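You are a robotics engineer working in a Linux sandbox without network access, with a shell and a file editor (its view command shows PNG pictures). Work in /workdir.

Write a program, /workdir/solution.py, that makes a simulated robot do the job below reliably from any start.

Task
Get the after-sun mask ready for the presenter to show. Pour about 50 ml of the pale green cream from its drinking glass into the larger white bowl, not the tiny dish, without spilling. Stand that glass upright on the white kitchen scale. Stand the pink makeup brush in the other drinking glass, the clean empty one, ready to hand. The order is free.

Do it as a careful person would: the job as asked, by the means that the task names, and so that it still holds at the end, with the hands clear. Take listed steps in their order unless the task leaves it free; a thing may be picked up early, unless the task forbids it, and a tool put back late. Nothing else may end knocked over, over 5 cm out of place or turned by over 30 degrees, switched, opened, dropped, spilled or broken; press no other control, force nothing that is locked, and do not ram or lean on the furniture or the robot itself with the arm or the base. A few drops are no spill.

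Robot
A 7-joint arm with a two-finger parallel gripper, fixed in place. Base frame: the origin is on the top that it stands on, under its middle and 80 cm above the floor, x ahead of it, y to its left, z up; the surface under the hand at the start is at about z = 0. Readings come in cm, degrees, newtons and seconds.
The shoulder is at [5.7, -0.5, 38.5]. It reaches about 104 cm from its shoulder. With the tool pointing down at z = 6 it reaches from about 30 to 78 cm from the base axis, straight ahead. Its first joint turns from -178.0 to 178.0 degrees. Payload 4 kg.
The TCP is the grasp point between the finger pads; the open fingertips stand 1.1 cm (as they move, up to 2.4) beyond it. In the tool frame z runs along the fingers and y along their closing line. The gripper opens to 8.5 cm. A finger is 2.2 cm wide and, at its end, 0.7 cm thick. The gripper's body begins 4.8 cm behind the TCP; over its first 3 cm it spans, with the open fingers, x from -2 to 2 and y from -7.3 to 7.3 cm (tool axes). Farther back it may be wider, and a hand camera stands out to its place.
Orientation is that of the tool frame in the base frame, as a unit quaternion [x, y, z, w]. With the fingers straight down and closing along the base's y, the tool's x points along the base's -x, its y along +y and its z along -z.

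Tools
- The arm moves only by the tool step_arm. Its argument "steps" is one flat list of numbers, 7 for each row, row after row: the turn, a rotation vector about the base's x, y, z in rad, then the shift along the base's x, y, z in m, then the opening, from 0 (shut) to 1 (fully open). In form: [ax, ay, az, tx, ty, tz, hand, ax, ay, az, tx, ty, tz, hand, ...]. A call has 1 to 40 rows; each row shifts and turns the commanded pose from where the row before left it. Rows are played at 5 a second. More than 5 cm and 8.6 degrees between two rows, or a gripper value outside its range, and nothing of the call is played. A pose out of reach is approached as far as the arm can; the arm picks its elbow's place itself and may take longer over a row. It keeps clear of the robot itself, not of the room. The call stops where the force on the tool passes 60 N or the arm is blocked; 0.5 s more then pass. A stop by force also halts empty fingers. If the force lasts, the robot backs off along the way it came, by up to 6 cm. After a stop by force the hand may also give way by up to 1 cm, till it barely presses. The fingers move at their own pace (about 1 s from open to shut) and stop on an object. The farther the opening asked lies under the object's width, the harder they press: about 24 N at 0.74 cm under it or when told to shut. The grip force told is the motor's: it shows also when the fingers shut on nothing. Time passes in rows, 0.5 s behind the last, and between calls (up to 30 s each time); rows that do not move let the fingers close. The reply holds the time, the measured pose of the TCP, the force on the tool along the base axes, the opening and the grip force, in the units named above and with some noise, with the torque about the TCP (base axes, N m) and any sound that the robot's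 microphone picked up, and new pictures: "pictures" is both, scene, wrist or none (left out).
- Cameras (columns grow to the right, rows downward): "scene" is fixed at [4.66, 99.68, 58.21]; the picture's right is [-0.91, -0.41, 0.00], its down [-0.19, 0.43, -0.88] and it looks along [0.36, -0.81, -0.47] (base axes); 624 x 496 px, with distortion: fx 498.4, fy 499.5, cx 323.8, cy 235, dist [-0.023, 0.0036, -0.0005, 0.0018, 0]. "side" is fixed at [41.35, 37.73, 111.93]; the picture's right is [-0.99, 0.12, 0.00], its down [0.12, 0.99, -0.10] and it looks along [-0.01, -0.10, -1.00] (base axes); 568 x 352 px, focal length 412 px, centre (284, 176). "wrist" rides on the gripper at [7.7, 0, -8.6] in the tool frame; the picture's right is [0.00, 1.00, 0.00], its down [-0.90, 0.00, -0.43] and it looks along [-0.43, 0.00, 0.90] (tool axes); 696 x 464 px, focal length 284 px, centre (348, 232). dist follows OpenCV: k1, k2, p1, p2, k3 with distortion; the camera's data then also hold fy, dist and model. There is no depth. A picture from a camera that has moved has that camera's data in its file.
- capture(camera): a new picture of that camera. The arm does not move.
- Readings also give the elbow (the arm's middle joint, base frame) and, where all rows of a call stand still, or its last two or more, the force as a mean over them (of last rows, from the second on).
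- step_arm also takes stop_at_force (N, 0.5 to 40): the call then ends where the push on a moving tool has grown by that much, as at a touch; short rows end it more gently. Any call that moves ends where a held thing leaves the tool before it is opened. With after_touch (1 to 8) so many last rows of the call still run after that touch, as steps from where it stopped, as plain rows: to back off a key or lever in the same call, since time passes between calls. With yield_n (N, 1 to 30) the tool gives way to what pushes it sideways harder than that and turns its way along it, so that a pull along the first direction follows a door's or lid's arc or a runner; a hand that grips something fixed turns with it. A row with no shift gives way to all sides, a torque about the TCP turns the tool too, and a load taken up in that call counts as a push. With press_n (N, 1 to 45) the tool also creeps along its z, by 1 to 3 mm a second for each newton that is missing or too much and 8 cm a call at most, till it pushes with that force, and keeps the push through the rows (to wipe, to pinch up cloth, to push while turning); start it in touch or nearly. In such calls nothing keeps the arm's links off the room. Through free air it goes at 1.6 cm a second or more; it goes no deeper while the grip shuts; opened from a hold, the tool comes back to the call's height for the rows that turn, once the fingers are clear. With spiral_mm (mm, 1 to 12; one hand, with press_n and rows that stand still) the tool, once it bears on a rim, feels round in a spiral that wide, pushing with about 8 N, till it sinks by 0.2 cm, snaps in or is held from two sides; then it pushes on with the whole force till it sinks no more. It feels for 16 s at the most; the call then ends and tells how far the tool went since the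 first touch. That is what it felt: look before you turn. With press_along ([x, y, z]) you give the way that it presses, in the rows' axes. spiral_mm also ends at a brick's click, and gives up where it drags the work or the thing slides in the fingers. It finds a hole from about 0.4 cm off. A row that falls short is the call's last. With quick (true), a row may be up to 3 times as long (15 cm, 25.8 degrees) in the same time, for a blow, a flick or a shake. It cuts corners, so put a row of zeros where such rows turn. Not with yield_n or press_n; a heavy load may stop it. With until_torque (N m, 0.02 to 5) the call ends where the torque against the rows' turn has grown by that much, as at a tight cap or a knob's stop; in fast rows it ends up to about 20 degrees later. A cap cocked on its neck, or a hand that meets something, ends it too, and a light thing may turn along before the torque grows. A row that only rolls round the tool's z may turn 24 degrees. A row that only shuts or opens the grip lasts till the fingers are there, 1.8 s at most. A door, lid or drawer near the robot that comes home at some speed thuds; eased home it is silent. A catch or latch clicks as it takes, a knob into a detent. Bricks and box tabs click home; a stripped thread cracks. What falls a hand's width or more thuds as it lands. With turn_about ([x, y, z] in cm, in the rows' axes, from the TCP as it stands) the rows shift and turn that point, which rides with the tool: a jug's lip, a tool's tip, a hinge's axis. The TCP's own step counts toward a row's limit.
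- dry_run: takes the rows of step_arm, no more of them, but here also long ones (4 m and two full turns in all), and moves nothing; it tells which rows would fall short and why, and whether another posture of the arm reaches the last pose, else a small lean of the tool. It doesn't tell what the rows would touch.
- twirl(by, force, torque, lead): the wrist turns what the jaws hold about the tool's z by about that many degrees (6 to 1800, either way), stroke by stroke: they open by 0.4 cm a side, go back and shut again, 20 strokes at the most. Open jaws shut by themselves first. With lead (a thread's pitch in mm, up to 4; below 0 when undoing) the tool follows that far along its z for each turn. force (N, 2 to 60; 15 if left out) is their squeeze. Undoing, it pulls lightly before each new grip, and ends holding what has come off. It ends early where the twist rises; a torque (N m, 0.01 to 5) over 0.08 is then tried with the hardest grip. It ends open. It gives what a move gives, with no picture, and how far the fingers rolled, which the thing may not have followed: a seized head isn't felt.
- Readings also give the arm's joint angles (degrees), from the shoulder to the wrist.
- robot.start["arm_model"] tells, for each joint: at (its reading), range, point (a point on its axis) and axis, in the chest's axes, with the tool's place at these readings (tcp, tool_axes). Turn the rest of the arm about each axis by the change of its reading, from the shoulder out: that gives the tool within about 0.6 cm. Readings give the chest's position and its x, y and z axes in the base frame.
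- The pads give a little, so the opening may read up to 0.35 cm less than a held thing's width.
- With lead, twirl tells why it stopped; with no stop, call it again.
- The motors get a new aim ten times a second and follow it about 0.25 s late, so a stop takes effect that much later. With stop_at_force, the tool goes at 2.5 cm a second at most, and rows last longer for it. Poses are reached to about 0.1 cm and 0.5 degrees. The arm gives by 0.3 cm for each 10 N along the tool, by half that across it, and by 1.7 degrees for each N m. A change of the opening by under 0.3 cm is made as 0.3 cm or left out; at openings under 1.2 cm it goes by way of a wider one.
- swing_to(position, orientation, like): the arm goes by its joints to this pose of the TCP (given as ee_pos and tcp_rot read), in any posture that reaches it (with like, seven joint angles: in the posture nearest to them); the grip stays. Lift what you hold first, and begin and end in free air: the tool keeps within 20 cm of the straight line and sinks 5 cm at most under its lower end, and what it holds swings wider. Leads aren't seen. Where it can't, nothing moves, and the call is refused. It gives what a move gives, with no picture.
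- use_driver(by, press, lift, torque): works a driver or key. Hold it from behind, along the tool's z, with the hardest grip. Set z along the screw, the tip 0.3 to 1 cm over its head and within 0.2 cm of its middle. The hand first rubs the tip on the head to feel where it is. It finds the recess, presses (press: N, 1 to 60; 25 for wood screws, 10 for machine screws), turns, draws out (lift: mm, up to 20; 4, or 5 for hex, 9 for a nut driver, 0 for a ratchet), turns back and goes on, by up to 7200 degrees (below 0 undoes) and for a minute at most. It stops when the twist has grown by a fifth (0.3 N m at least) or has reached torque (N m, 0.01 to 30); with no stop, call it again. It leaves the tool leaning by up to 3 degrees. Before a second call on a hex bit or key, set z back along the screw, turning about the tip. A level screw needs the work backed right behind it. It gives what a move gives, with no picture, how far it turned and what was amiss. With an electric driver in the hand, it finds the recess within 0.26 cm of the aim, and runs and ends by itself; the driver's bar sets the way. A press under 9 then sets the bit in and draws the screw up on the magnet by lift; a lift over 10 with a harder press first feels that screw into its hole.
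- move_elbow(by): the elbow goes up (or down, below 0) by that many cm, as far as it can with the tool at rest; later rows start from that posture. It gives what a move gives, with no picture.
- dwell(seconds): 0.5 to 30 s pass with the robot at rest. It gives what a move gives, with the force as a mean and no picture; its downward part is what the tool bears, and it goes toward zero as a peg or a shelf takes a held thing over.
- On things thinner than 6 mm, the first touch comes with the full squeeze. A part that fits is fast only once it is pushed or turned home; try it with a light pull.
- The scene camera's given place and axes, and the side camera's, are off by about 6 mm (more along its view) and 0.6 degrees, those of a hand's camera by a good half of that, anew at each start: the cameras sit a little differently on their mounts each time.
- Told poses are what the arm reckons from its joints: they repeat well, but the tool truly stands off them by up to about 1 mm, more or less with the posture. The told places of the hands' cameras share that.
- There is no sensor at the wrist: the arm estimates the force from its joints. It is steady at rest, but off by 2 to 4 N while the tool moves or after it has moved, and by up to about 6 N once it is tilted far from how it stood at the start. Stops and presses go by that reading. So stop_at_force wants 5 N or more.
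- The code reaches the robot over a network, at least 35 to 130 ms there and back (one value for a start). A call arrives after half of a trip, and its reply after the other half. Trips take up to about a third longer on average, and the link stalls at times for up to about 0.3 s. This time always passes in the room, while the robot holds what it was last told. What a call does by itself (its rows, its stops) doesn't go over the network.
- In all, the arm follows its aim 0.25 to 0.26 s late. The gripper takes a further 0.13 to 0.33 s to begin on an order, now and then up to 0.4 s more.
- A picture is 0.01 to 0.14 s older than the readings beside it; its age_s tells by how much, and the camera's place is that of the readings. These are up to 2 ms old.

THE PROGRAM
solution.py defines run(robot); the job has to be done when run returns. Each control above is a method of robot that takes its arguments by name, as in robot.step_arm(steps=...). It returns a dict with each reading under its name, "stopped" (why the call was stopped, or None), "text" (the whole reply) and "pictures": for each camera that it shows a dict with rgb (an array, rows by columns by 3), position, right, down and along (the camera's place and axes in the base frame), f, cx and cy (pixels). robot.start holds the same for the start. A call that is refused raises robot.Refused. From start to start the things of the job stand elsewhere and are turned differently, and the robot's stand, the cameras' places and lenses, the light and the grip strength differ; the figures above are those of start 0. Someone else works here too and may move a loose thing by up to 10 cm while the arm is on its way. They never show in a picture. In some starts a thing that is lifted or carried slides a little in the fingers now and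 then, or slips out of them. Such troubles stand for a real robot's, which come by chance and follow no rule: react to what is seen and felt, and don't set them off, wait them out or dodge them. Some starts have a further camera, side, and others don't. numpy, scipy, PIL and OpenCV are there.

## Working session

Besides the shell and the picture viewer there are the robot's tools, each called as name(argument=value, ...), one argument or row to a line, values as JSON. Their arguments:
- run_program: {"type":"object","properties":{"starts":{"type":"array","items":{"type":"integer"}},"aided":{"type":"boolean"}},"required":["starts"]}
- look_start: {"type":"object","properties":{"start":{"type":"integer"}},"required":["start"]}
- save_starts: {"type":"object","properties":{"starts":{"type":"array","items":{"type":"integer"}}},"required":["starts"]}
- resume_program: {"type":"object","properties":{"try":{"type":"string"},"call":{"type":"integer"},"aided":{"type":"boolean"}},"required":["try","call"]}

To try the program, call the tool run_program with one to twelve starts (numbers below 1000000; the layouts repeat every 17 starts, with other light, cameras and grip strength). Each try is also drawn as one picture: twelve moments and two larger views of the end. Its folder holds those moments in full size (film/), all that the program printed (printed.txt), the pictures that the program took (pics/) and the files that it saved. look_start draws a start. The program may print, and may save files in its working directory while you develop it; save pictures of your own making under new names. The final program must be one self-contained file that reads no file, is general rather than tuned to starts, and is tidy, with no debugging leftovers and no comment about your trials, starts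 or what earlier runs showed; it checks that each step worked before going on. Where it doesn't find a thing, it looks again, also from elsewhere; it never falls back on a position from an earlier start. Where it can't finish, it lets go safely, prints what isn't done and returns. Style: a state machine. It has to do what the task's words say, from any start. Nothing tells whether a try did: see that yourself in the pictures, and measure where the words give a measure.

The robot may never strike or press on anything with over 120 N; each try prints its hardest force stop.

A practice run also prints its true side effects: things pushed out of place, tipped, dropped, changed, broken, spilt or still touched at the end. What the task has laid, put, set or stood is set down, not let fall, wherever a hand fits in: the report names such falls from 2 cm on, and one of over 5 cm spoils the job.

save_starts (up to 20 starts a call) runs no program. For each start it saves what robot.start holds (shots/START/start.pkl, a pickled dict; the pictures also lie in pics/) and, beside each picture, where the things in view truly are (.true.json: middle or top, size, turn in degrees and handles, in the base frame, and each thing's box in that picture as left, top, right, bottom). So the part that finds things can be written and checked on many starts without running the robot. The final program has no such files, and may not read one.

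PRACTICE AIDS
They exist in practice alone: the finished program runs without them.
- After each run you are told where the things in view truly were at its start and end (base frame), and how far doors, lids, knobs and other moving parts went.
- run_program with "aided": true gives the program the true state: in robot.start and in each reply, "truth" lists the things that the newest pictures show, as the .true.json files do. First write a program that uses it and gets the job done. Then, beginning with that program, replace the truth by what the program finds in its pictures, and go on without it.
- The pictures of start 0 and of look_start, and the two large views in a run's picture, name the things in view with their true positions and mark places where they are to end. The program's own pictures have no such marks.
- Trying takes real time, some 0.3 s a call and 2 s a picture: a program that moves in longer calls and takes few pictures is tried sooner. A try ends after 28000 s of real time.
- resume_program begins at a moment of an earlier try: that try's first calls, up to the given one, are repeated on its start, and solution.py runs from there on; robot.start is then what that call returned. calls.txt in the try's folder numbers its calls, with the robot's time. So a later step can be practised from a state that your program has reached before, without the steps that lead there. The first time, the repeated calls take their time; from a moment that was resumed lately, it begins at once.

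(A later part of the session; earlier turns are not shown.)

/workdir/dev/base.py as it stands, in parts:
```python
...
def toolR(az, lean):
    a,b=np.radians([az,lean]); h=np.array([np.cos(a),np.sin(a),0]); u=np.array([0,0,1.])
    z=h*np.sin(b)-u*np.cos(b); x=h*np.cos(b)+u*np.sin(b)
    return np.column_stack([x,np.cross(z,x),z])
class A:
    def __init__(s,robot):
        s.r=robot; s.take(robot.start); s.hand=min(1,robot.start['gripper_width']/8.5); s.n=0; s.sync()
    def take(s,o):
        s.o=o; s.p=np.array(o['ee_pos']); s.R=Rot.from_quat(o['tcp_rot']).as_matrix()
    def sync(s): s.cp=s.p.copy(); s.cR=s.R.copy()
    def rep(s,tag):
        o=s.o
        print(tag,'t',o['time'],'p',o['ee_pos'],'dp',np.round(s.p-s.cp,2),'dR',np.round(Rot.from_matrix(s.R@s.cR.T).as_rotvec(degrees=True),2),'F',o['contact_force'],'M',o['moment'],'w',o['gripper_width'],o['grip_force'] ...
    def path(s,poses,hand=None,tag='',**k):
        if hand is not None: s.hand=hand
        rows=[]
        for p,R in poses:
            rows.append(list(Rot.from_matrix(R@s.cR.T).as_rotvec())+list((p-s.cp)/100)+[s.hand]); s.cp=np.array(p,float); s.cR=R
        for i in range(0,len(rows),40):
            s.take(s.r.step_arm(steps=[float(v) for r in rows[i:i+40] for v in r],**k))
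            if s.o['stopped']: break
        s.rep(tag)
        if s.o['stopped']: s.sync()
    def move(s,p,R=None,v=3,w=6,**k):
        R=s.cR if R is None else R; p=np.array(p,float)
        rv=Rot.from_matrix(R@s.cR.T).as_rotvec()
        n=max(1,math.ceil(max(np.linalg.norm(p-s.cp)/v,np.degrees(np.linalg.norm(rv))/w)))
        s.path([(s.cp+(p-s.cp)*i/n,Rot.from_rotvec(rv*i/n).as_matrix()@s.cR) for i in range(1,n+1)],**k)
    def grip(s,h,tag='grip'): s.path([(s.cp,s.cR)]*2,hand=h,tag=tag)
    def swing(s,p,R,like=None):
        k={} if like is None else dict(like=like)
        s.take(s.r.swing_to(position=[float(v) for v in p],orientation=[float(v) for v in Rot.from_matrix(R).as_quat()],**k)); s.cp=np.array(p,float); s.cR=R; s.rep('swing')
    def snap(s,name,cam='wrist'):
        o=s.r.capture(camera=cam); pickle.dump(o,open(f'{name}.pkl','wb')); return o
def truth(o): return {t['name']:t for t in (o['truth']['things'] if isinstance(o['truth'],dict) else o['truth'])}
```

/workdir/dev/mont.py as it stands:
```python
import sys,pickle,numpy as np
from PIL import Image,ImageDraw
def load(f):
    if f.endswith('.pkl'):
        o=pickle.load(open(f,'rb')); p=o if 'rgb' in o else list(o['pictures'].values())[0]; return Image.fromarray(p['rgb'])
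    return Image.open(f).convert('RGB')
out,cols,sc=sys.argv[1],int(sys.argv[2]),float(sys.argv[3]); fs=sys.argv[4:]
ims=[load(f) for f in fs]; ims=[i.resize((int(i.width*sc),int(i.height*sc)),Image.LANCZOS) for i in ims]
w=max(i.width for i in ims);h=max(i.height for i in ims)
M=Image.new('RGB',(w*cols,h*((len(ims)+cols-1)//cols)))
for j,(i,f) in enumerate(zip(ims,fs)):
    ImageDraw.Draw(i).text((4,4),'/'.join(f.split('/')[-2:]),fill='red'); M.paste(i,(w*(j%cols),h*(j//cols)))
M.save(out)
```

View /workdir/pics/a.png

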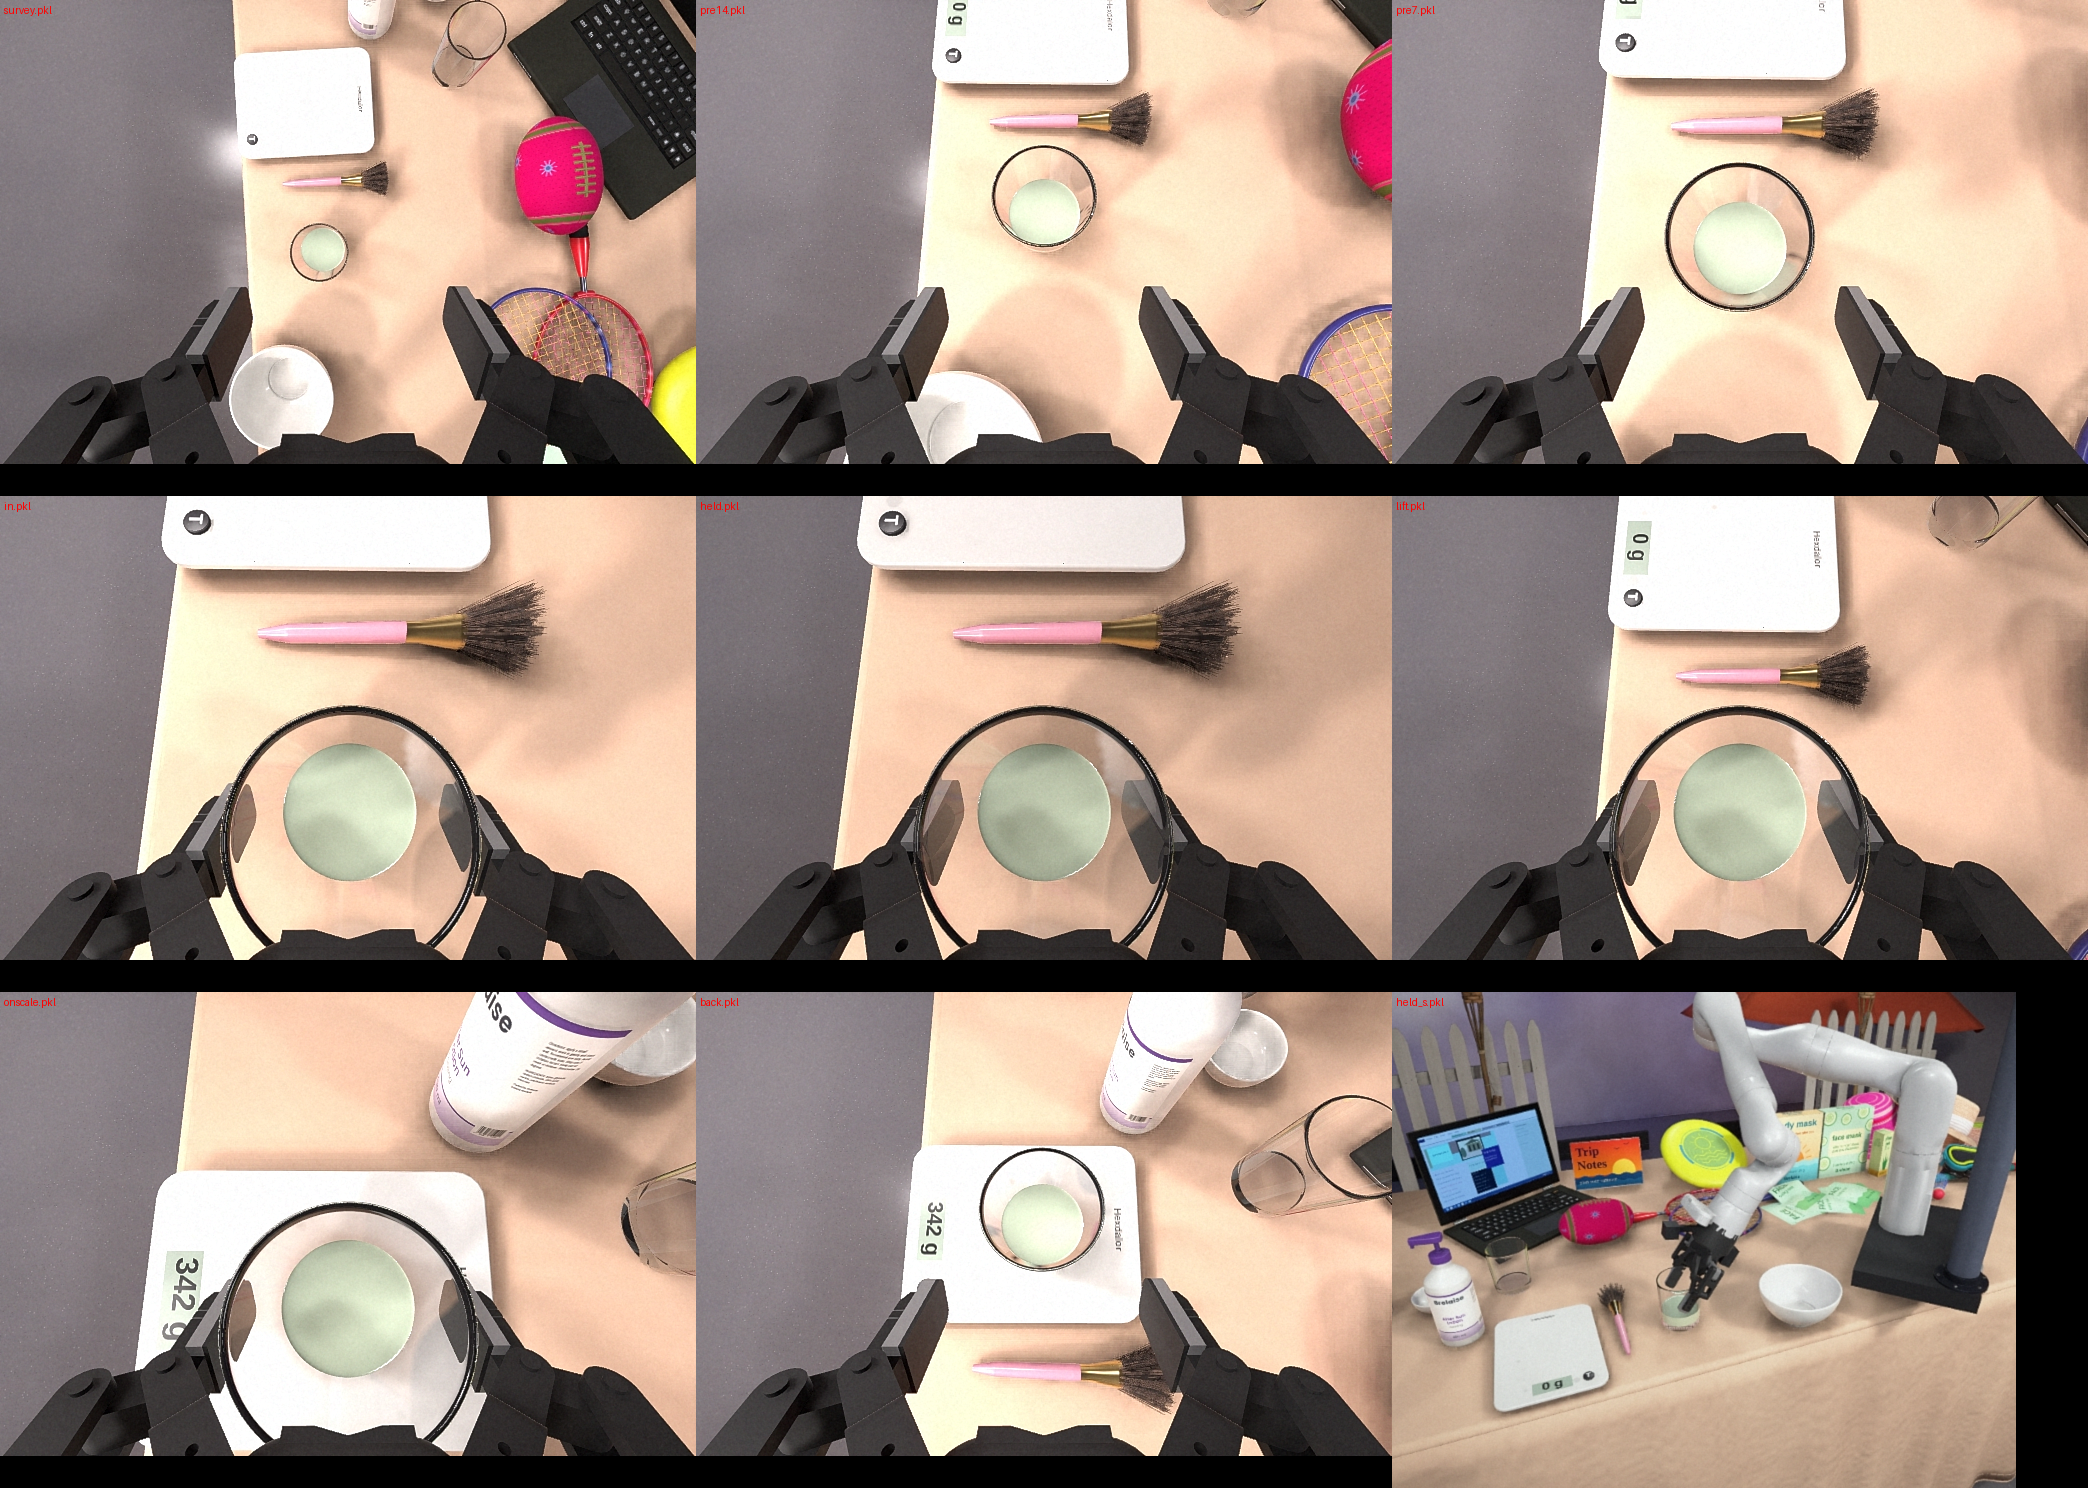

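```bash
cd /workdir; cat dev/base.py > solution.py; cat >> solution.py <<'E'
def run(robot):
    a=A(robot); T=truth(robot.start)
    g=np.array(T['glass of mask cream']['centre']); b=np.array(T['mixing bowl']['centre']); S=np.array(T['kitchen scale pan']['top'])
    rad=lambda p: math.degrees(math.atan2(p[1],p[0]-6))
    R=toolR(rad(g)+80,35); P=np.array([g[0],g[1],6.3])
    a.swing(P-R[:,2]*20,R,like=[rad(g)-20,30,0,110,0,40,-80])
    d=robot.dry_run(steps=[0,0,0,0,0,-0.1,1, 0,0,0,0.8,0,0,1]); print(d)
    d=robot.dry_run(steps=[0,0,0,0,0,-0.1,1]); print(d)
    a.move(P-R[:,2]*7,R,tag='pre7'); a.snap('g_pre7')
    a.move(P,R,v=0.5,tag='in',stop_at_force=6)
    a.grip(0.0); a.move(P+[0,0,10],v=1,tag='lift')
    R2=toolR(rad(S)+20,35); Q=np.array([S[0],S[1],8.1])
    def weigh(k):
        a.move(Q+[0,0,8],R2,v=2,w=4,tag='over'); a.snap(f'held{k}')
        a.move(Q+[0,0,1],v=1,tag='near');a.move(Q-[0,0,1],v=0.3,tag='down',stop_at_force=5)
        a.grip(1.0); q=a.cp.copy()
        a.move(q-R2[:,2]*7,v=1,tag='back'); o=a.snap(f'w{k}'); print(truth(o).get('glass of mask cream'))
        a.move(q-R2[:,2]*10-R2[:,0]*9,v=2,tag='back2'); a.snap(f'wo{k}')
        a.move(q-R2[:,2]*7,v=2,tag='back');
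        a.move(q,v=0.5,tag='in',stop_at_force=6); a.grip(0.0); a.move(Q+[0,0,8],v=1,tag='lift')
    weigh(0)
    az=rad(b)+80; h=np.array([math.cos(math.radians(az)),math.sin(math.radians(az)),0]); u=np.array([0,0,1.])
    lip=np.array([b[0],b[1],0])-2.5*h
    def pose(t):
        c,s=math.cos(math.radians(t)),math.sin(math.radians(t))
        z=np.interp(t,[0,20,40,55,70,90],[18,17,14,12,10.5,9])
        f=h*c-u*s; ax=h*s+u*c
        return lip+u*z-3.9*f-2.9*ax, toolR(az,35-t)
    t0=0
    for k,tm in enumerate([52,58,64,70,76]):
        p,Rp=pose(0); a.move(p,Rp,v=2,w=4,tag='bowl')
        a.path([pose(t) for t in np.linspace(3,45,15)],tag='45'); a.snap(f'p{k}_45')
        a.path([pose(t) for t in np.arange(46,tm+.1,1)],tag=f'{tm}'); print(a.o['text'].split('chest axes')[1])
        for j in range(3):
            a.snap(f'p{k}_{j}'); 
            if j==0: a.snap(f'p{k}_s','scene')
            o=robot.dwell(seconds=[1,2,3][j])
        o=a.snap(f'p{k}_3'); print(truth(o).get('glass of mask cream'),truth(o).get('mixing bowl'))
        a.path([pose(t) for t in np.linspace(tm,0,20)[1:]],tag='0')
        weigh(k+1)
    a.move(Q,v=0.5,stop_at_force=5); a.grip(1.0); a.move(a.cp-R2[:,2]*10,v=1)
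E
```

```text
(no output)
```

run_program(
  starts=[0],
  aided=true,
)

```text
start 0: the program ran to its end; ended at 337 s after 154 calls; force stops 0; side effects: cream cup is still touched; picture: runs/003_start0/film.png
truly, at the start (base frame, cm): glass of mask cream middle [40.0, 35.4, 4.6], turned 102.0 degrees; mixing bowl middle [20.4, 25.4, 3.4], turned -145.0 degrees; kitchen scale pan top [56.8, 52.1, 1.8], turned -135.0 degrees; makeup brush middle [49.4, 41.4, 1.6], turned -45.0 degrees; tumbler middle [76.6, 39.5, 4.6], turned 104.0 degrees; red badminton racket middle [61.1, -3.5, 1.0], turned -131.0 degrees; pink rugby ball middle [71.5, 16.7, 5.2], turned -132.0 degrees; blue badminton racket middle [45.6, -12.5, 1.5], turned 65.0 degrees; yellow flying disc middle [65.3, -30.4, 8.1], turned -121.0 degrees; face mask sachet middle [33.4, -18.9, 0.2]; body mask box lid middle [40.9, -37.4, 20.5], turned to -0.0 degrees (shut 0.0, open 170.0)
truly, at the end (base frame, cm): glass of mask cream middle [54.3, 46.6, 14.3], turned 27.0 degrees; mixing bowl middle [20.5, 19.5, 3.4], turned -147.0 degrees; kitchen scale pan top [56.8, 52.1, 1.8], turned -135.0 degrees; makeup brush middle [49.4, 41.4, 1.6], turned -45.0 degrees; tumbler middle [76.6, 39.5, 4.6], turned 104.0 degrees; kitchen scale middle [55.5, 53.4, 0.9], turned -135.0 degrees; kitchen scale tare button middle [45.5, 55.6, 1.9], slid to -0.0 (shut 0.0, open 0.2); after sun lotion pump bottle pump middle [74.2, 55.9, 19.8], slid to -0.0 (shut 0.0, open 1.3); after sun lotion pump bottle middle [73.5, 55.2, 8.9], turned -135.0 degrees; dip dish middle [84.8, 50.9, 1.5], turned -135.0 degrees; pink rugby ball middle [71.5, 16.7, 5.2], turned -132.0 degrees; spoon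 middle [77.4, 76.0, 0.9], turned -47.0 degrees; water jug middle [96.2, 62.2, 10.5], turned 65.0 degrees
truly, parts that move: body mask box lid turns from 0 (shut) to 170 (open) degrees: -0 at the start, -0 to -0 on the way, -0 at the end; kitchen scale tare button slides from 0 (shut) to 2 (open) mm: -0 at the start, -0 to -0 on the way, -0 at the end; after sun lotion pump bottle pump slides from 0 (shut) to 13 (open) mm: -0 at the start, -0 to -0 on the way, -0 at the end; touchpad slides from 0 (shut) to 1 (open) mm: -0 at the start, -0 to -0 on the way, -0 at the end
4] stop stopped in row 3: the force on the tool changed by as much as was asked; the commanded pose now lies on the row's line, as far along as the tool got
grip t 307.2 p [57.28, 52.23, 10.3] dp [ 0.19 -0.04  0.47] dR [-0.18  0.36 -0.14] F [-3.1, 0.7, 4.0] M [-0.01, 0.07, -0.34] w 3.75 0.0 q [33.1, 60.9, -8.8, 85.7, 72.2, -12.6, -45.0] stop None
back t 310.1 p [55.46, 48.63, 15.5] dp [ 0.02  0.02 -0.06] dR [ 0.04  0.2  -0.09] F [-3.2, 1.0, -5.5] M [0.03, 0.0, -0.45] w 4.2 0.1 q [30.5, 52.3, -9.0, 94.6, 74.1, -14.1, -46.0] stop None
{'name': 'glass of mask cream', 'centre': [55.4, 48.3, 11.5], 'size': [8.0, 7.8, 9.2], 'yaw': 26.0, 'tilt': 2, 'foot_top_z': [6.7, 16.3]}
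back2 t 312.5 p [51.73, 40.37, 12.86] dp [0.03 0.05 0.  ] dR [0.12 0.21 0.09] F [-4.5, 1.0, -4.3] M [-0.1, -0.44, -0.5] w 4.2 0.1 q [32.5, 50.2, 3.6, 110.6, 55.6, -30.6, -25.3] stop None
back t 314.9 p [55.5, 48.54, 15.51] dp [ 0.06 -0.07 -0.05] dR [ 0.27  0.05 -0.04] F [-2.7, 0.2, -4.9] M [0.03, -0.12, -0.31] w 4.2 0.1 q [30.9, 52.2, -8.0, 94.9, 72.4, -15.1, -44.7] stop None
in t 318.7 p [56.99, 51.99, 10.56] dp [-0.1  -0.28  0.73] dR [-0.06  0.09  0.02] F [-3.6, -0.6, 0.2] M [-0.16, -0.01, -0.48] w 4.25 0.1 q [33.2, 60.3, -8.2, 86.8, 70.6, -13.3, -43.4] stop stopped in row 15: the force on the tool changed by as much as was asked; the commanded pose now lies on the row's line, as far along as the tool got
grip t 320.7 p [57.04, 51.83, 10.4] dp [ 0.05 -0.16 -0.16] dR [ 0.1   0.12 -0.11] F [-3.0, 0.3, -1.3] M [0.04, -0.02, -0.41] w 0.0 19.7 q [33.2, 60.4, -7.9, 86.9, 69.7, -13.9, -42.7] stop None
lift t 322.7 p [56.82, 51.99, 15.88] dp [ 0.02 -0.11 -0.22] dR [ 0.1   0.12 -0.11] F [-3.9, -0.7, -1.8] M [0.25, -0.04, -0.5] w 0.0 19.4 q [31.9, 54.5, -10.8, 87.6, 92.5, -10.9, -65.6] stop None
 t 326.1 p [56.77, 52.0, 10.28] dp [-0.03 -0.1   2.18] dR [ 0.19  0.17 -0.08] F [-3.2, -0.2, -1.1] M [0.21, -0.03, -0.19] w 0.0 19.8 q [34.5, 60.3, -6.3, 87.2, 69.0, -14.8, -43.1] stop stopped in row 14: the force on the tool changed by as much as was asked; the commanded pose now lies on the row's line, as far along as the tool got
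grip t 333.1 p [56.81, 51.9, 10.52] dp [ 0.04 -0.1   0.24] dR [ 0.04  0.02 -0.09] F [-4.0, -1.4, 4.4] M [-0.21, 0.17, -0.39] w 4.12 0.0 q [33.8, 60.1, -7.2, 87.2, 70.1, -14.4, -43.7] stop None
 t 336.7 p [54.43, 46.83, 18.4] dp [ 0.02  0.06 -0.07] dR [-0.03 -0.15 -0.06] F [-3.5, 0.5, -5.8] M [0.19, -0.28, -0.39] w 4.15 0.1 q [28.3, 47.7, -10.6, 98.6, 77.3, -13.4, -48.5] stop None
```

```bash
cd /workdir/runs/003_start0; sed -e 's/ dR \[[^]]*\]//' -e 's/stopped in row \([0-9]*\): the force.*/force row \1/' printed.txt | cut -c1-420 | head -42
```

```text
swing t 9.9 p [46.8, 26.11, 22.71] dp [ 0.03 -0.03  0.03] F [-1.5, -1.2, -3.1] M [0.37, 0.26, -0.06] w 8.53 0.0 q [34.4, 47.7, 37.3, 89.0, 124.6, -83.3, -32.3] stop None
{'stopped': None, 'text': 'would fall short: row 2 (row 2: joint 4 at its end (1 is at the shoulder); short by 58.6 cm and 0.0 degrees; no clear posture reaches the last pose from here)', 'would fall short': 'row 2 (row 2: joint 4 at its end (1 is at the shoulder); short by 58.6 cm and 0.0 degrees; no clear posture reaches the last pose from here)', 'truth': [{'name': 'glass of mask cream', 'centre': [40.0, 35.4, 4.6
{'stopped': None, 'text': 'every row is in reach', 'every row is in reach': '', 'truth': [{'name': 'glass of mask cream', 'centre': [40.0, 35.4, 4.6], 'size': [8.0, 7.8, 9.2], 'yaw': 102.0, 'tilt': 0, 'foot_top_z': [0.0, 9.2]}, {'name': 'mixing bowl', 'centre': [20.4, 25.4, 3.4], 'size': [15.0, 14.8, 6.8], 'yaw': -145.0, 'tilt': 0, 'foot_top_z': [0.0, 6.8]}, {'name': 'kitchen scale pan', 'top': [56.8, 52.1, 1.8], 'si
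pre7 t 11.7 p [42.34, 32.15, 11.98] dp [-0.03 -0.01 -0.05] F [-1.2, -2.1, -2.6] M [0.36, 0.21, -0.1] w 8.53 0.0 q [40.2, 56.2, 31.9, 96.3, 114.1, -70.1, -26.2] stop None
in t 15.2 p [39.93, 35.37, 6.3] dp [-0.07 -0.03  0.  ] F [-1.1, -0.5, -2.2] M [0.15, 0.21, -0.09] w 8.53 0.1 q [43.2, 62.0, 28.7, 97.3, 107.2, -64.6, -22.9] stop None
grip t 17.1 p [39.97, 35.34, 6.25] dp [-0.03 -0.06 -0.05] F [-0.8, 0.1, -2.6] M [0.06, 0.28, -0.14] w 7.67 22.7 q [43.2, 62.1, 28.8, 97.1, 107.4, -64.8, -23.3] stop None
lift t 19.7 p [39.94, 35.37, 16.35] dp [-0.06 -0.03  0.05] F [-1.1, -1.4, -6.9] M [0.48, 0.29, -0.21] w 7.72 22.8 q [45.2, 50.3, 32.1, 98.1, 115.8, -69.9, -32.6] stop None
over t 23.5 p [56.76, 52.07, 16.14] dp [-0.04 -0.03  0.04] F [-3.0, -0.3, -4.0] M [0.13, -0.03, -0.17] w 7.72 23.4 q [59.7, 58.4, 38.4, 81.8, 94.0, -42.1, -93.3] stop None
near t 25.8 p [56.8, 52.0, 9.07] dp [ 0.   -0.1  -0.03] F [-2.2, -1.2, -5.4] M [0.2, -0.09, -0.18] w 7.72 23.1 q [57.9, 65.1, 35.0, 81.5, 84.5, -39.2, -83.9] stop None
down t 27.2 p [56.72, 52.04, 8.74] dp [-0.08 -0.06  1.64] F [-2.7, -0.6, -5.5] M [0.15, -0.21, -0.23] w 7.72 23.3 q [57.8, 65.3, 34.5, 81.5, 84.3, -38.8, -83.6] stop force row 4
grip t 28.6 p [56.81, 51.99, 8.79] dp [ 0.09 -0.05  0.05] F [-2.1, -0.4, -1.9] M [0.1, -0.18, -0.19] w 8.53 0.1 q [57.7, 65.3, 34.6, 81.4, 84.4, -38.9, -83.6] stop None
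back t 30.8 p [55.14, 48.26, 14.53] dp [ 0.07 -0.12  0.06] F [-1.7, 0.2, -3.0] M [0.24, 0.06, -0.23] w 8.53 0.0 q [57.9, 56.3, 35.7, 90.5, 87.6, -40.4, -81.3] stop None
{'name': 'glass of mask cream', 'centre': [56.6, 51.6, 6.4], 'size': [8.0, 7.8, 9.2], 'yaw': 40.0, 'tilt': 0, 'foot_top_z': [1.8, 11.0]}
back2 t 32.5 p [51.35, 40.01, 11.9] dp [ 0.02 -0.08  0.13] F [-1.8, -0.3, -1.0] M [0.19, 0.07, -0.06] w 8.53 0.0 q [55.1, 54.3, 35.8, 107.3, 72.9, -44.4, -57.3] stop None
back t 34.2 p [55.12, 48.38, 14.55] dp [0.05 0.   0.08] F [-2.5, -1.3, -2.1] M [0.28, -0.15, -0.16] w 8.53 0.0 q [57.8, 56.3, 35.5, 90.2, 88.2, -40.2, -81.9] stop None
in t 37.8 p [56.78, 51.95, 8.8] dp [ 0.06 -0.09  0.06] F [-2.9, -1.6, -2.0] M [0.2, -0.23, -0.06] w 8.53 0.1 q [57.2, 65.0, 33.6, 81.5, 84.9, -38.3, -83.5] stop None
grip t 39.7 p [56.75, 51.95, 8.8] dp [ 0.03 -0.09  0.06] F [-2.4, -2.2, -1.4] M [0.21, -0.16, 0.0] w 7.72 23.2 q [57.3, 65.0, 33.6, 81.5, 85.0, -38.2, -83.6] stop None
lift t 41.9 p [56.82, 51.98, 16.23] dp [ 0.02 -0.12  0.13] F [-2.2, -0.6, -6.0] M [0.12, -0.13, -0.42] w 7.72 23.1 q [59.7, 58.4, 38.7, 81.8, 94.0, -42.4, -93.3] stop None
bowl t 47.1 p [25.33, 21.23, 15.37] dp [-0.   -0.09  0.27] F [-1.2, -0.8, -4.6] M [0.14, 0.41, -0.25] w 7.72 23.5 q [40.5, 42.7, 33.6, 127.7, 122.1, -61.2, 0.5] stop None
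45 t 50.7 p [26.07, 20.57, 14.24] dp [ 0.03 -0.18  0.2 ] F [-1.0, 0.3, -3.8] M [0.04, 0.28, 0.04] w 7.72 23.8 q [93.0, 37.9, 51.5, 137.0, 129.8, -24.9, -40.8] stop None
52 t 52.8 p [25.99, 20.68, 13.9] dp [ 0.05 -0.14  0.21] F [-1.2, -0.1, -3.4] M [0.0, 0.22, -0.01] w 7.72 24.4 q [103.2, 43.6, 56.4, 136.5, 132.0, -24.6, -49.3] stop None
: [[1.0, 0.0, 0.0], [0.0, 1.0, 0.0], [0.0, 0.0, 1.0]]
{'name': 'glass of mask cream', 'centre': [27.9, 19.1, 12.6], 'size': [8.0, 7.8, 9.2], 'yaw': 101.0, 'tilt': 54, 'foot_top_z': [5.6, 19.6]} {'name': 'mixing bowl', 'centre': [20.4, 25.4, 3.4], 'size': [15.0, 14.8, 6.8], 'yaw': -145.0, 'tilt': 0, 'foot_top_z': [0.0, 6.8]}
0 t 65.5 p [25.33, 21.11, 15.27] dp [-0.   -0.21  0.17] F [-0.5, -0.8, -5.7] M [0.31, 0.19, -0.03] w 7.72 23.8 q [40.0, 42.6, 32.8, 127.6, 122.6, -60.6, -0.1] stop None
over t 70.7 p [56.86, 52.07, 16.26] dp [ 0.06 -0.03  0.16] F [-2.7, -1.1, -4.9] M [0.09, -0.24, -0.24] w 7.72 23.9 q [59.3, 58.1, 37.6, 81.3, 95.5, -41.5, -94.4] stop None
near t 73.0 p [56.93, 52.08, 9.54] dp [ 0.13 -0.02  0.44] F [-2.2, 0.6, 0.8] M [-0.09, 0.0, -0.12] w 7.72 24.0 q [57.7, 64.5, 34.4, 81.2, 86.3, -38.6, -85.3] stop None
down t 74.1 p [56.88, 52.0, 9.53] dp [ 0.08 -0.1   2.43] F [-3.4, -0.7, -3.1] M [0.01, -0.06, -0.25] w 7.72 24.0 q [57.6, 64.4, 34.3, 81.3, 86.5, -38.5, -85.4] stop force row 3
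grip t 75.5 p [56.89, 52.01, 9.54] dp [0.01 0.01 0.01] F [-2.8, -0.3, -2.0] M [-0.01, -0.04, -0.26] w 8.53 0.1 q [57.6, 64.4, 34.2, 81.3, 86.4, -38.5, -85.4] stop None
back t 77.7 p [55.17, 48.26, 15.31] dp [-0.06 -0.08  0.05] F [-2.3, -1.0, -2.7] M [0.26, -0.02, -0.29] w 8.53 0.0 q [57.9, 55.3, 35.5, 90.2, 89.6, -40.0, -83.2] stop None
{'name': 'glass of mask cream', 'centre': [56.7, 51.7, 6.4], 'size': [8.0, 7.8, 9.2], 'yaw': 40.0, 'tilt': 0, 'foot_top_z': [1.8, 11.0]}
back2 t 79.4 p [51.42, 39.95, 12.56] dp [-0.07 -0.1   0.  ] F [-2.2, -0.3, -2.3] M [0.15, -0.03, -0.18] w 8.53 0.0 q [55.0, 53.2, 35.5, 107.1, 74.8, -43.4, -58.9] stop None
back t 81.1 p [55.2, 48.25, 15.27] dp [-0.03 -0.09  0.01] F [-3.5, -0.4, -3.0] M [0.14, -0.4, -0.21] w 8.53 0.1 q [58.0, 55.4, 35.7, 90.0, 90.2, -40.0, -83.9] stop None
in t 84.7 p [56.88, 51.86, 9.51] dp [ 0.   -0.14 -0.02] F [-3.4, -0.8, -1.1] M [0.03, -0.27, -0.24] w 8.53 0.1 q [57.4, 64.2, 33.9, 81.4, 86.8, -38.2, -85.5] stop None
grip t 86.3 p [56.86, 51.84, 9.51] dp [-0.02 -0.16 -0.02] F [-3.9, -0.8, -1.4] M [0.05, -0.31, -0.27] w 7.72 24.1 q [57.4, 64.2, 33.9, 81.5, 86.7, -38.2, -85.3] stop None
lift t 88.6 p [56.72, 51.98, 16.18] dp [-0.08 -0.12  0.08] F [-2.8, 0.1, -2.2] M [0.05, 0.01, -0.25] w 4.75 1.0 q [59.3, 57.8, 37.0, 81.8, 95.8, -40.6, -94.3] stop stopped in row 7: the held thing left the tool; the commanded pose is now the measured one
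bowl t 93.6 p [25.24, 21.34, 15.07] dp [-0.09  0.02 -0.03] F [-0.5, 0.2, -2.1] M [0.06, 0.54, 0.01] w 0.0 18.4 q [39.5, 42.9, 31.9, 127.5, 122.2, -60.3, 0.4] stop None
45 t 97.2 p [25.98, 20.81, 14.0] dp [-0.06  0.06 -0.04] F [-0.9, 0.6, -0.3] M [-0.1, -0.05, -0.07] w 0.0 18.6 q [91.7, 37.6, 49.3, 136.8, 130.8, -23.9, -42.2] stop None
58 t 100.5 p [25.82, 21.02, 13.45] dp [ 0.    0.09 -0.02] F [-2.1, -0.2, -0.6] M [-0.11, 0.16, 0.11] w 0.0 18.7 q [110.0, 49.4, 59.2, 134.6, 135.2, -26.5, -58.1] stop None
: [[1.0, 0.0, 0.0], [0.0, 1.0, 0.0], [0.0, 0.0, 1.0]]
{'name': 'glass of mask cream', 'centre': [56.8, 52.6, 6.4], 'size': [8.0, 7.8, 9.2], 'yaw': 38.0, 'tilt': 0, 'foot_top_z': [1.8, 11.0]} {'name': 'mixing bowl', 'centre': [20.5, 19.5, 3.4], 'size': [15.0, 14.8, 6.8], 'yaw': -147.0, 'tilt': 0, 'foot_top_z': [0.0, 6.8]}
0 t 113.2 p [25.3, 21.43, 15.05] dp [-0.03  0.11 -0.05] F [-1.9, -0.5, -3.4] M [0.15, 0.07, -0.15] w 0.0 18.4 q [38.9, 42.5, 30.4, 127.2, 123.0, -59.3, -1.1] stop None
over t 118.5 p [56.79, 52.22, 15.9] dp [-0.01  0.12 -0.2 ] F [-3.9, -0.3, -2.3] M [-0.04, -0.4, -0.41] w 0.0 18.4 q [58.0, 57.8, 34.8, 81.2, 96.7, -39.7, -94.3] stop None
```

View /workdir/runs/003_start0/film.png

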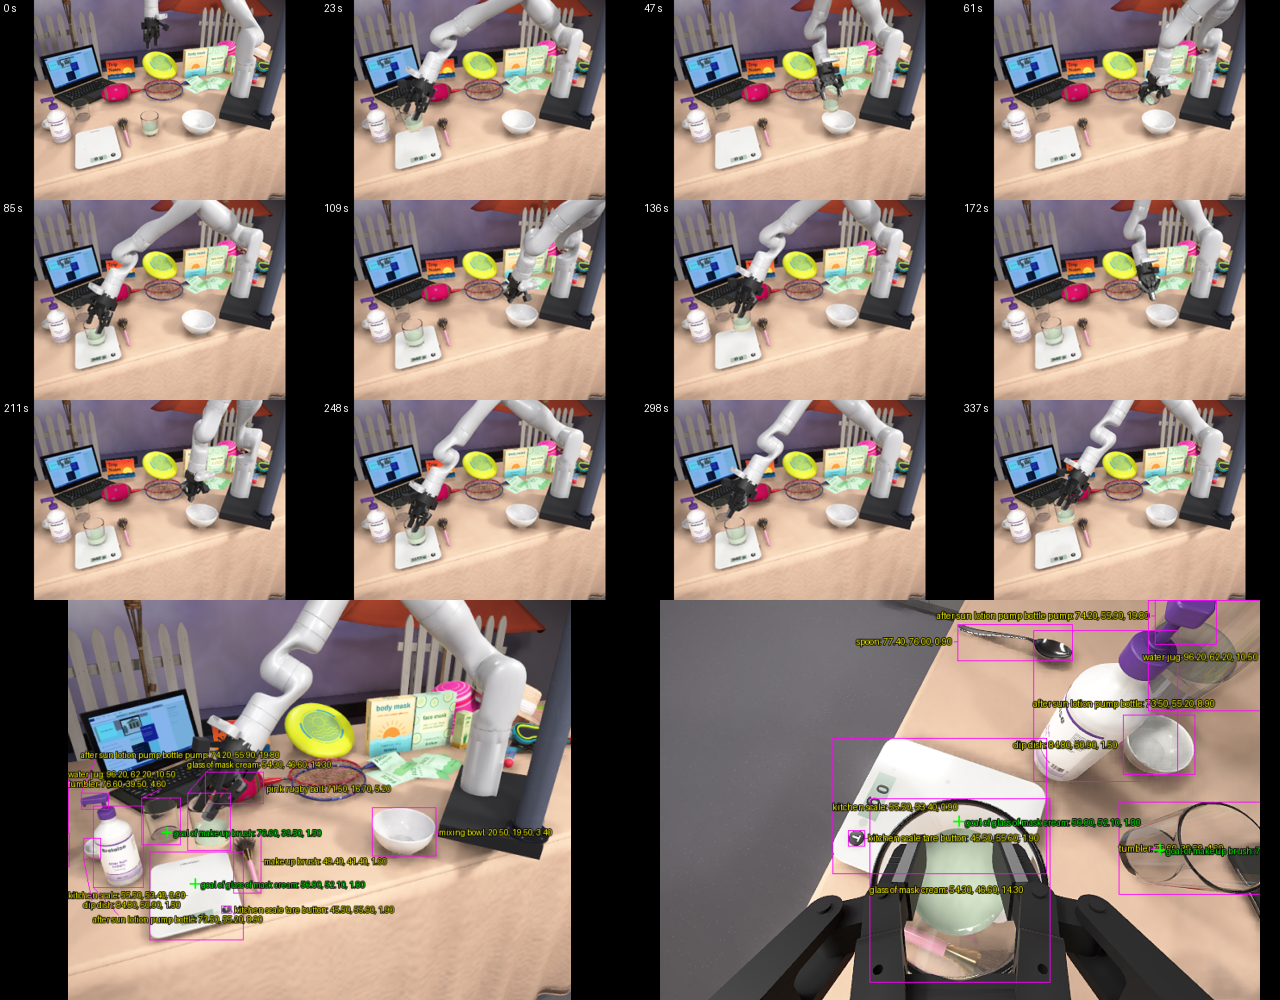

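```bash
cd /workdir/runs/003_start0; python3 ../../dev/mont.py ../../pics/a.png 3 0.8 g_pre7.pkl held0.pkl wo0.pkl p0_45.pkl p0_0.pkl p0_3.pkl held1.pkl w1.pkl p0_s.pkl
```

```text
(no output)
```

View /workdir/pics/a.png

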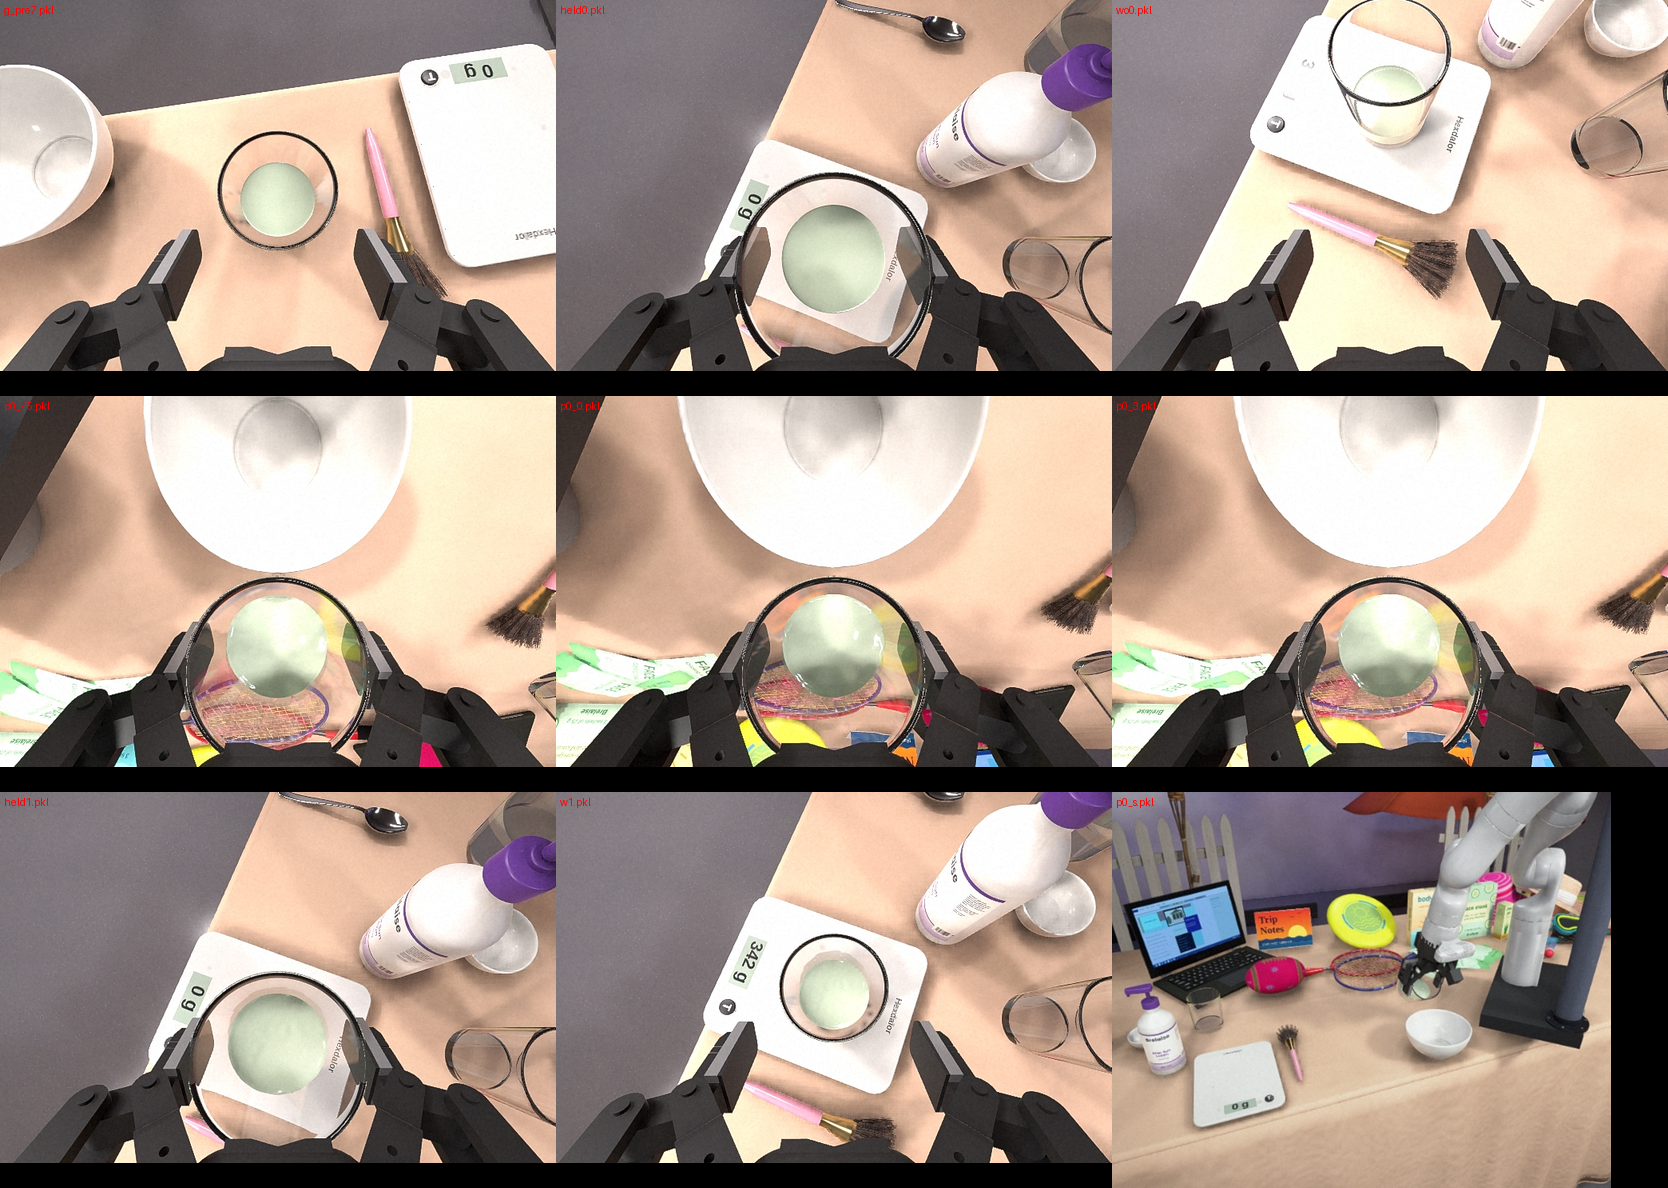

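```bash
cd /workdir; python3 - <<'E'
s=open('dev/base.py').read()
a=s.index("        print(tag,"); b=s.index("\n",a)
s=s[:a]+"""        T=truth(o).get(s.watch) if 'truth' in o else None
        rel=(np.round(s.R.T@(np.array(T['centre'])-s.p),1).tolist(),T['centre'],T['tilt']) if T else ''
        print(tag,'t',o['time'],'p',o['ee_pos'],'F',o['contact_force'],'w',o['gripper_width'],o['grip_force'],rel,(o['stopped'] or '')[:60])"""+s[b:]
s=s.replace("class A:\n","class A:\n    watch='glass of mask cream'\n")
open('dev/base.py','w').write(s)
E
cat dev/base.py > solution.py; cat >> solution.py <<'E'
def run(robot):
    a=A(robot); T=truth(robot.start); G='glass of mask cream'
    g=np.array(T[G]['centre']); b=np.array(T['mixing bowl']['centre']); S=np.array(T['kitchen scale pan']['top'])
    rad=lambda p: math.degrees(math.atan2(p[1],p[0]-6))
    L=35; H=5.6
    R=toolR(rad(g)+80,L); P=np.array([g[0],g[1],H])
    a.swing(P-R[:,2]*20,R,like=[rad(g)-20,30,0,110,0,40,-80])
    def pick(R):
        for d in (11,7.5):
            g=np.array(truth(a.snap('tmp'))[G]['centre']); P=g+[0,0,H-4.6]
            a.move(P-R[:,2]*d,R,tag='pre')
        g=np.array(truth(a.snap('pre'))[G]['centre']); P=g+[0,0,H-4.6]; a.move(P-R[:,2]*d,R,tag='pre')
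        a.move(P,R,v=0.5,tag='in',stop_at_force=8)
        a.grip(0.0); a.move(P+[0,0,2],v=1,tag='lift2'); a.move([P[0],P[1],16],v=1,tag='lift')
    pick(R)
    R2=toolR(rad(S)+20,L); Q=np.array([S[0],S[1],H+1.8])
    def weigh(k,again=True):
        a.move(Q+[0,0,8],R2,v=2,w=4,tag='over'); o=a.snap(f'held{k}'); zf=truth(o)[G]['foot_top_z'][0]
        a.move(a.cp-[0,0,zf-1.8+0.1],v=0.5,tag='down',stop_at_force=9)
        a.grip(1.0); q=a.cp.copy()
        a.move(q-R2[:,2]*7.5,v=1,tag='back'); o=a.snap(f'w{k}')
        a.move(q-R2[:,2]*11-R2[:,0]*7,v=2,tag='back2'); a.snap(f'wo{k}')
        if again: pick(R2)
    weigh(0)
    u=np.array([0,0,1.])
    for k,tm in enumerate([58,64,70,76]):
        b=np.array(truth(a.snap('tmp','side'))['mixing bowl']['centre'])
        az=rad(b)+80; h=np.array([math.cos(math.radians(az)),math.sin(math.radians(az)),0]); lip=np.array([b[0],b[1],0])-2.0*h
        def pose(t):
            c,s=math.cos(math.radians(t)),math.sin(math.radians(t))
            z=np.interp(t,[0,20,40,55,70,90],[19,18,15,13,11.5,10])
            f=h*c-u*s; ax=h*s+u*c
            return lip+u*z-3.9*f-(9.2-H)*ax, toolR(az,L-t)
        p,Rp=pose(0); a.move(p,Rp,v=2,w=4,tag='bowl'); a.snap(f'p{k}_00')
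        a.path([pose(t) for t in np.linspace(3,48,16)],tag='48'); a.snap(f'p{k}_48')
        a.path([pose(t) for t in np.arange(49,tm+.1,1)],tag=f'{tm}'); print(a.o['text'].split('chest axes')[1][55:])
        for j in range(3):
            a.snap(f'p{k}_{j}'); 
            if j==0: a.snap(f'p{k}_s','scene')
            o=robot.dwell(seconds=[1,2,3][j])
        o=a.snap(f'p{k}_3'); print(truth(o).get('glass of mask cream'),truth(o).get('mixing bowl'))
        a.path([pose(t) for t in np.linspace(tm,0,20)[1:]],tag='0'); a.snap(f'p{k}_back')
        weigh(k+1,k<3)
E
```

```text
(no output)
```

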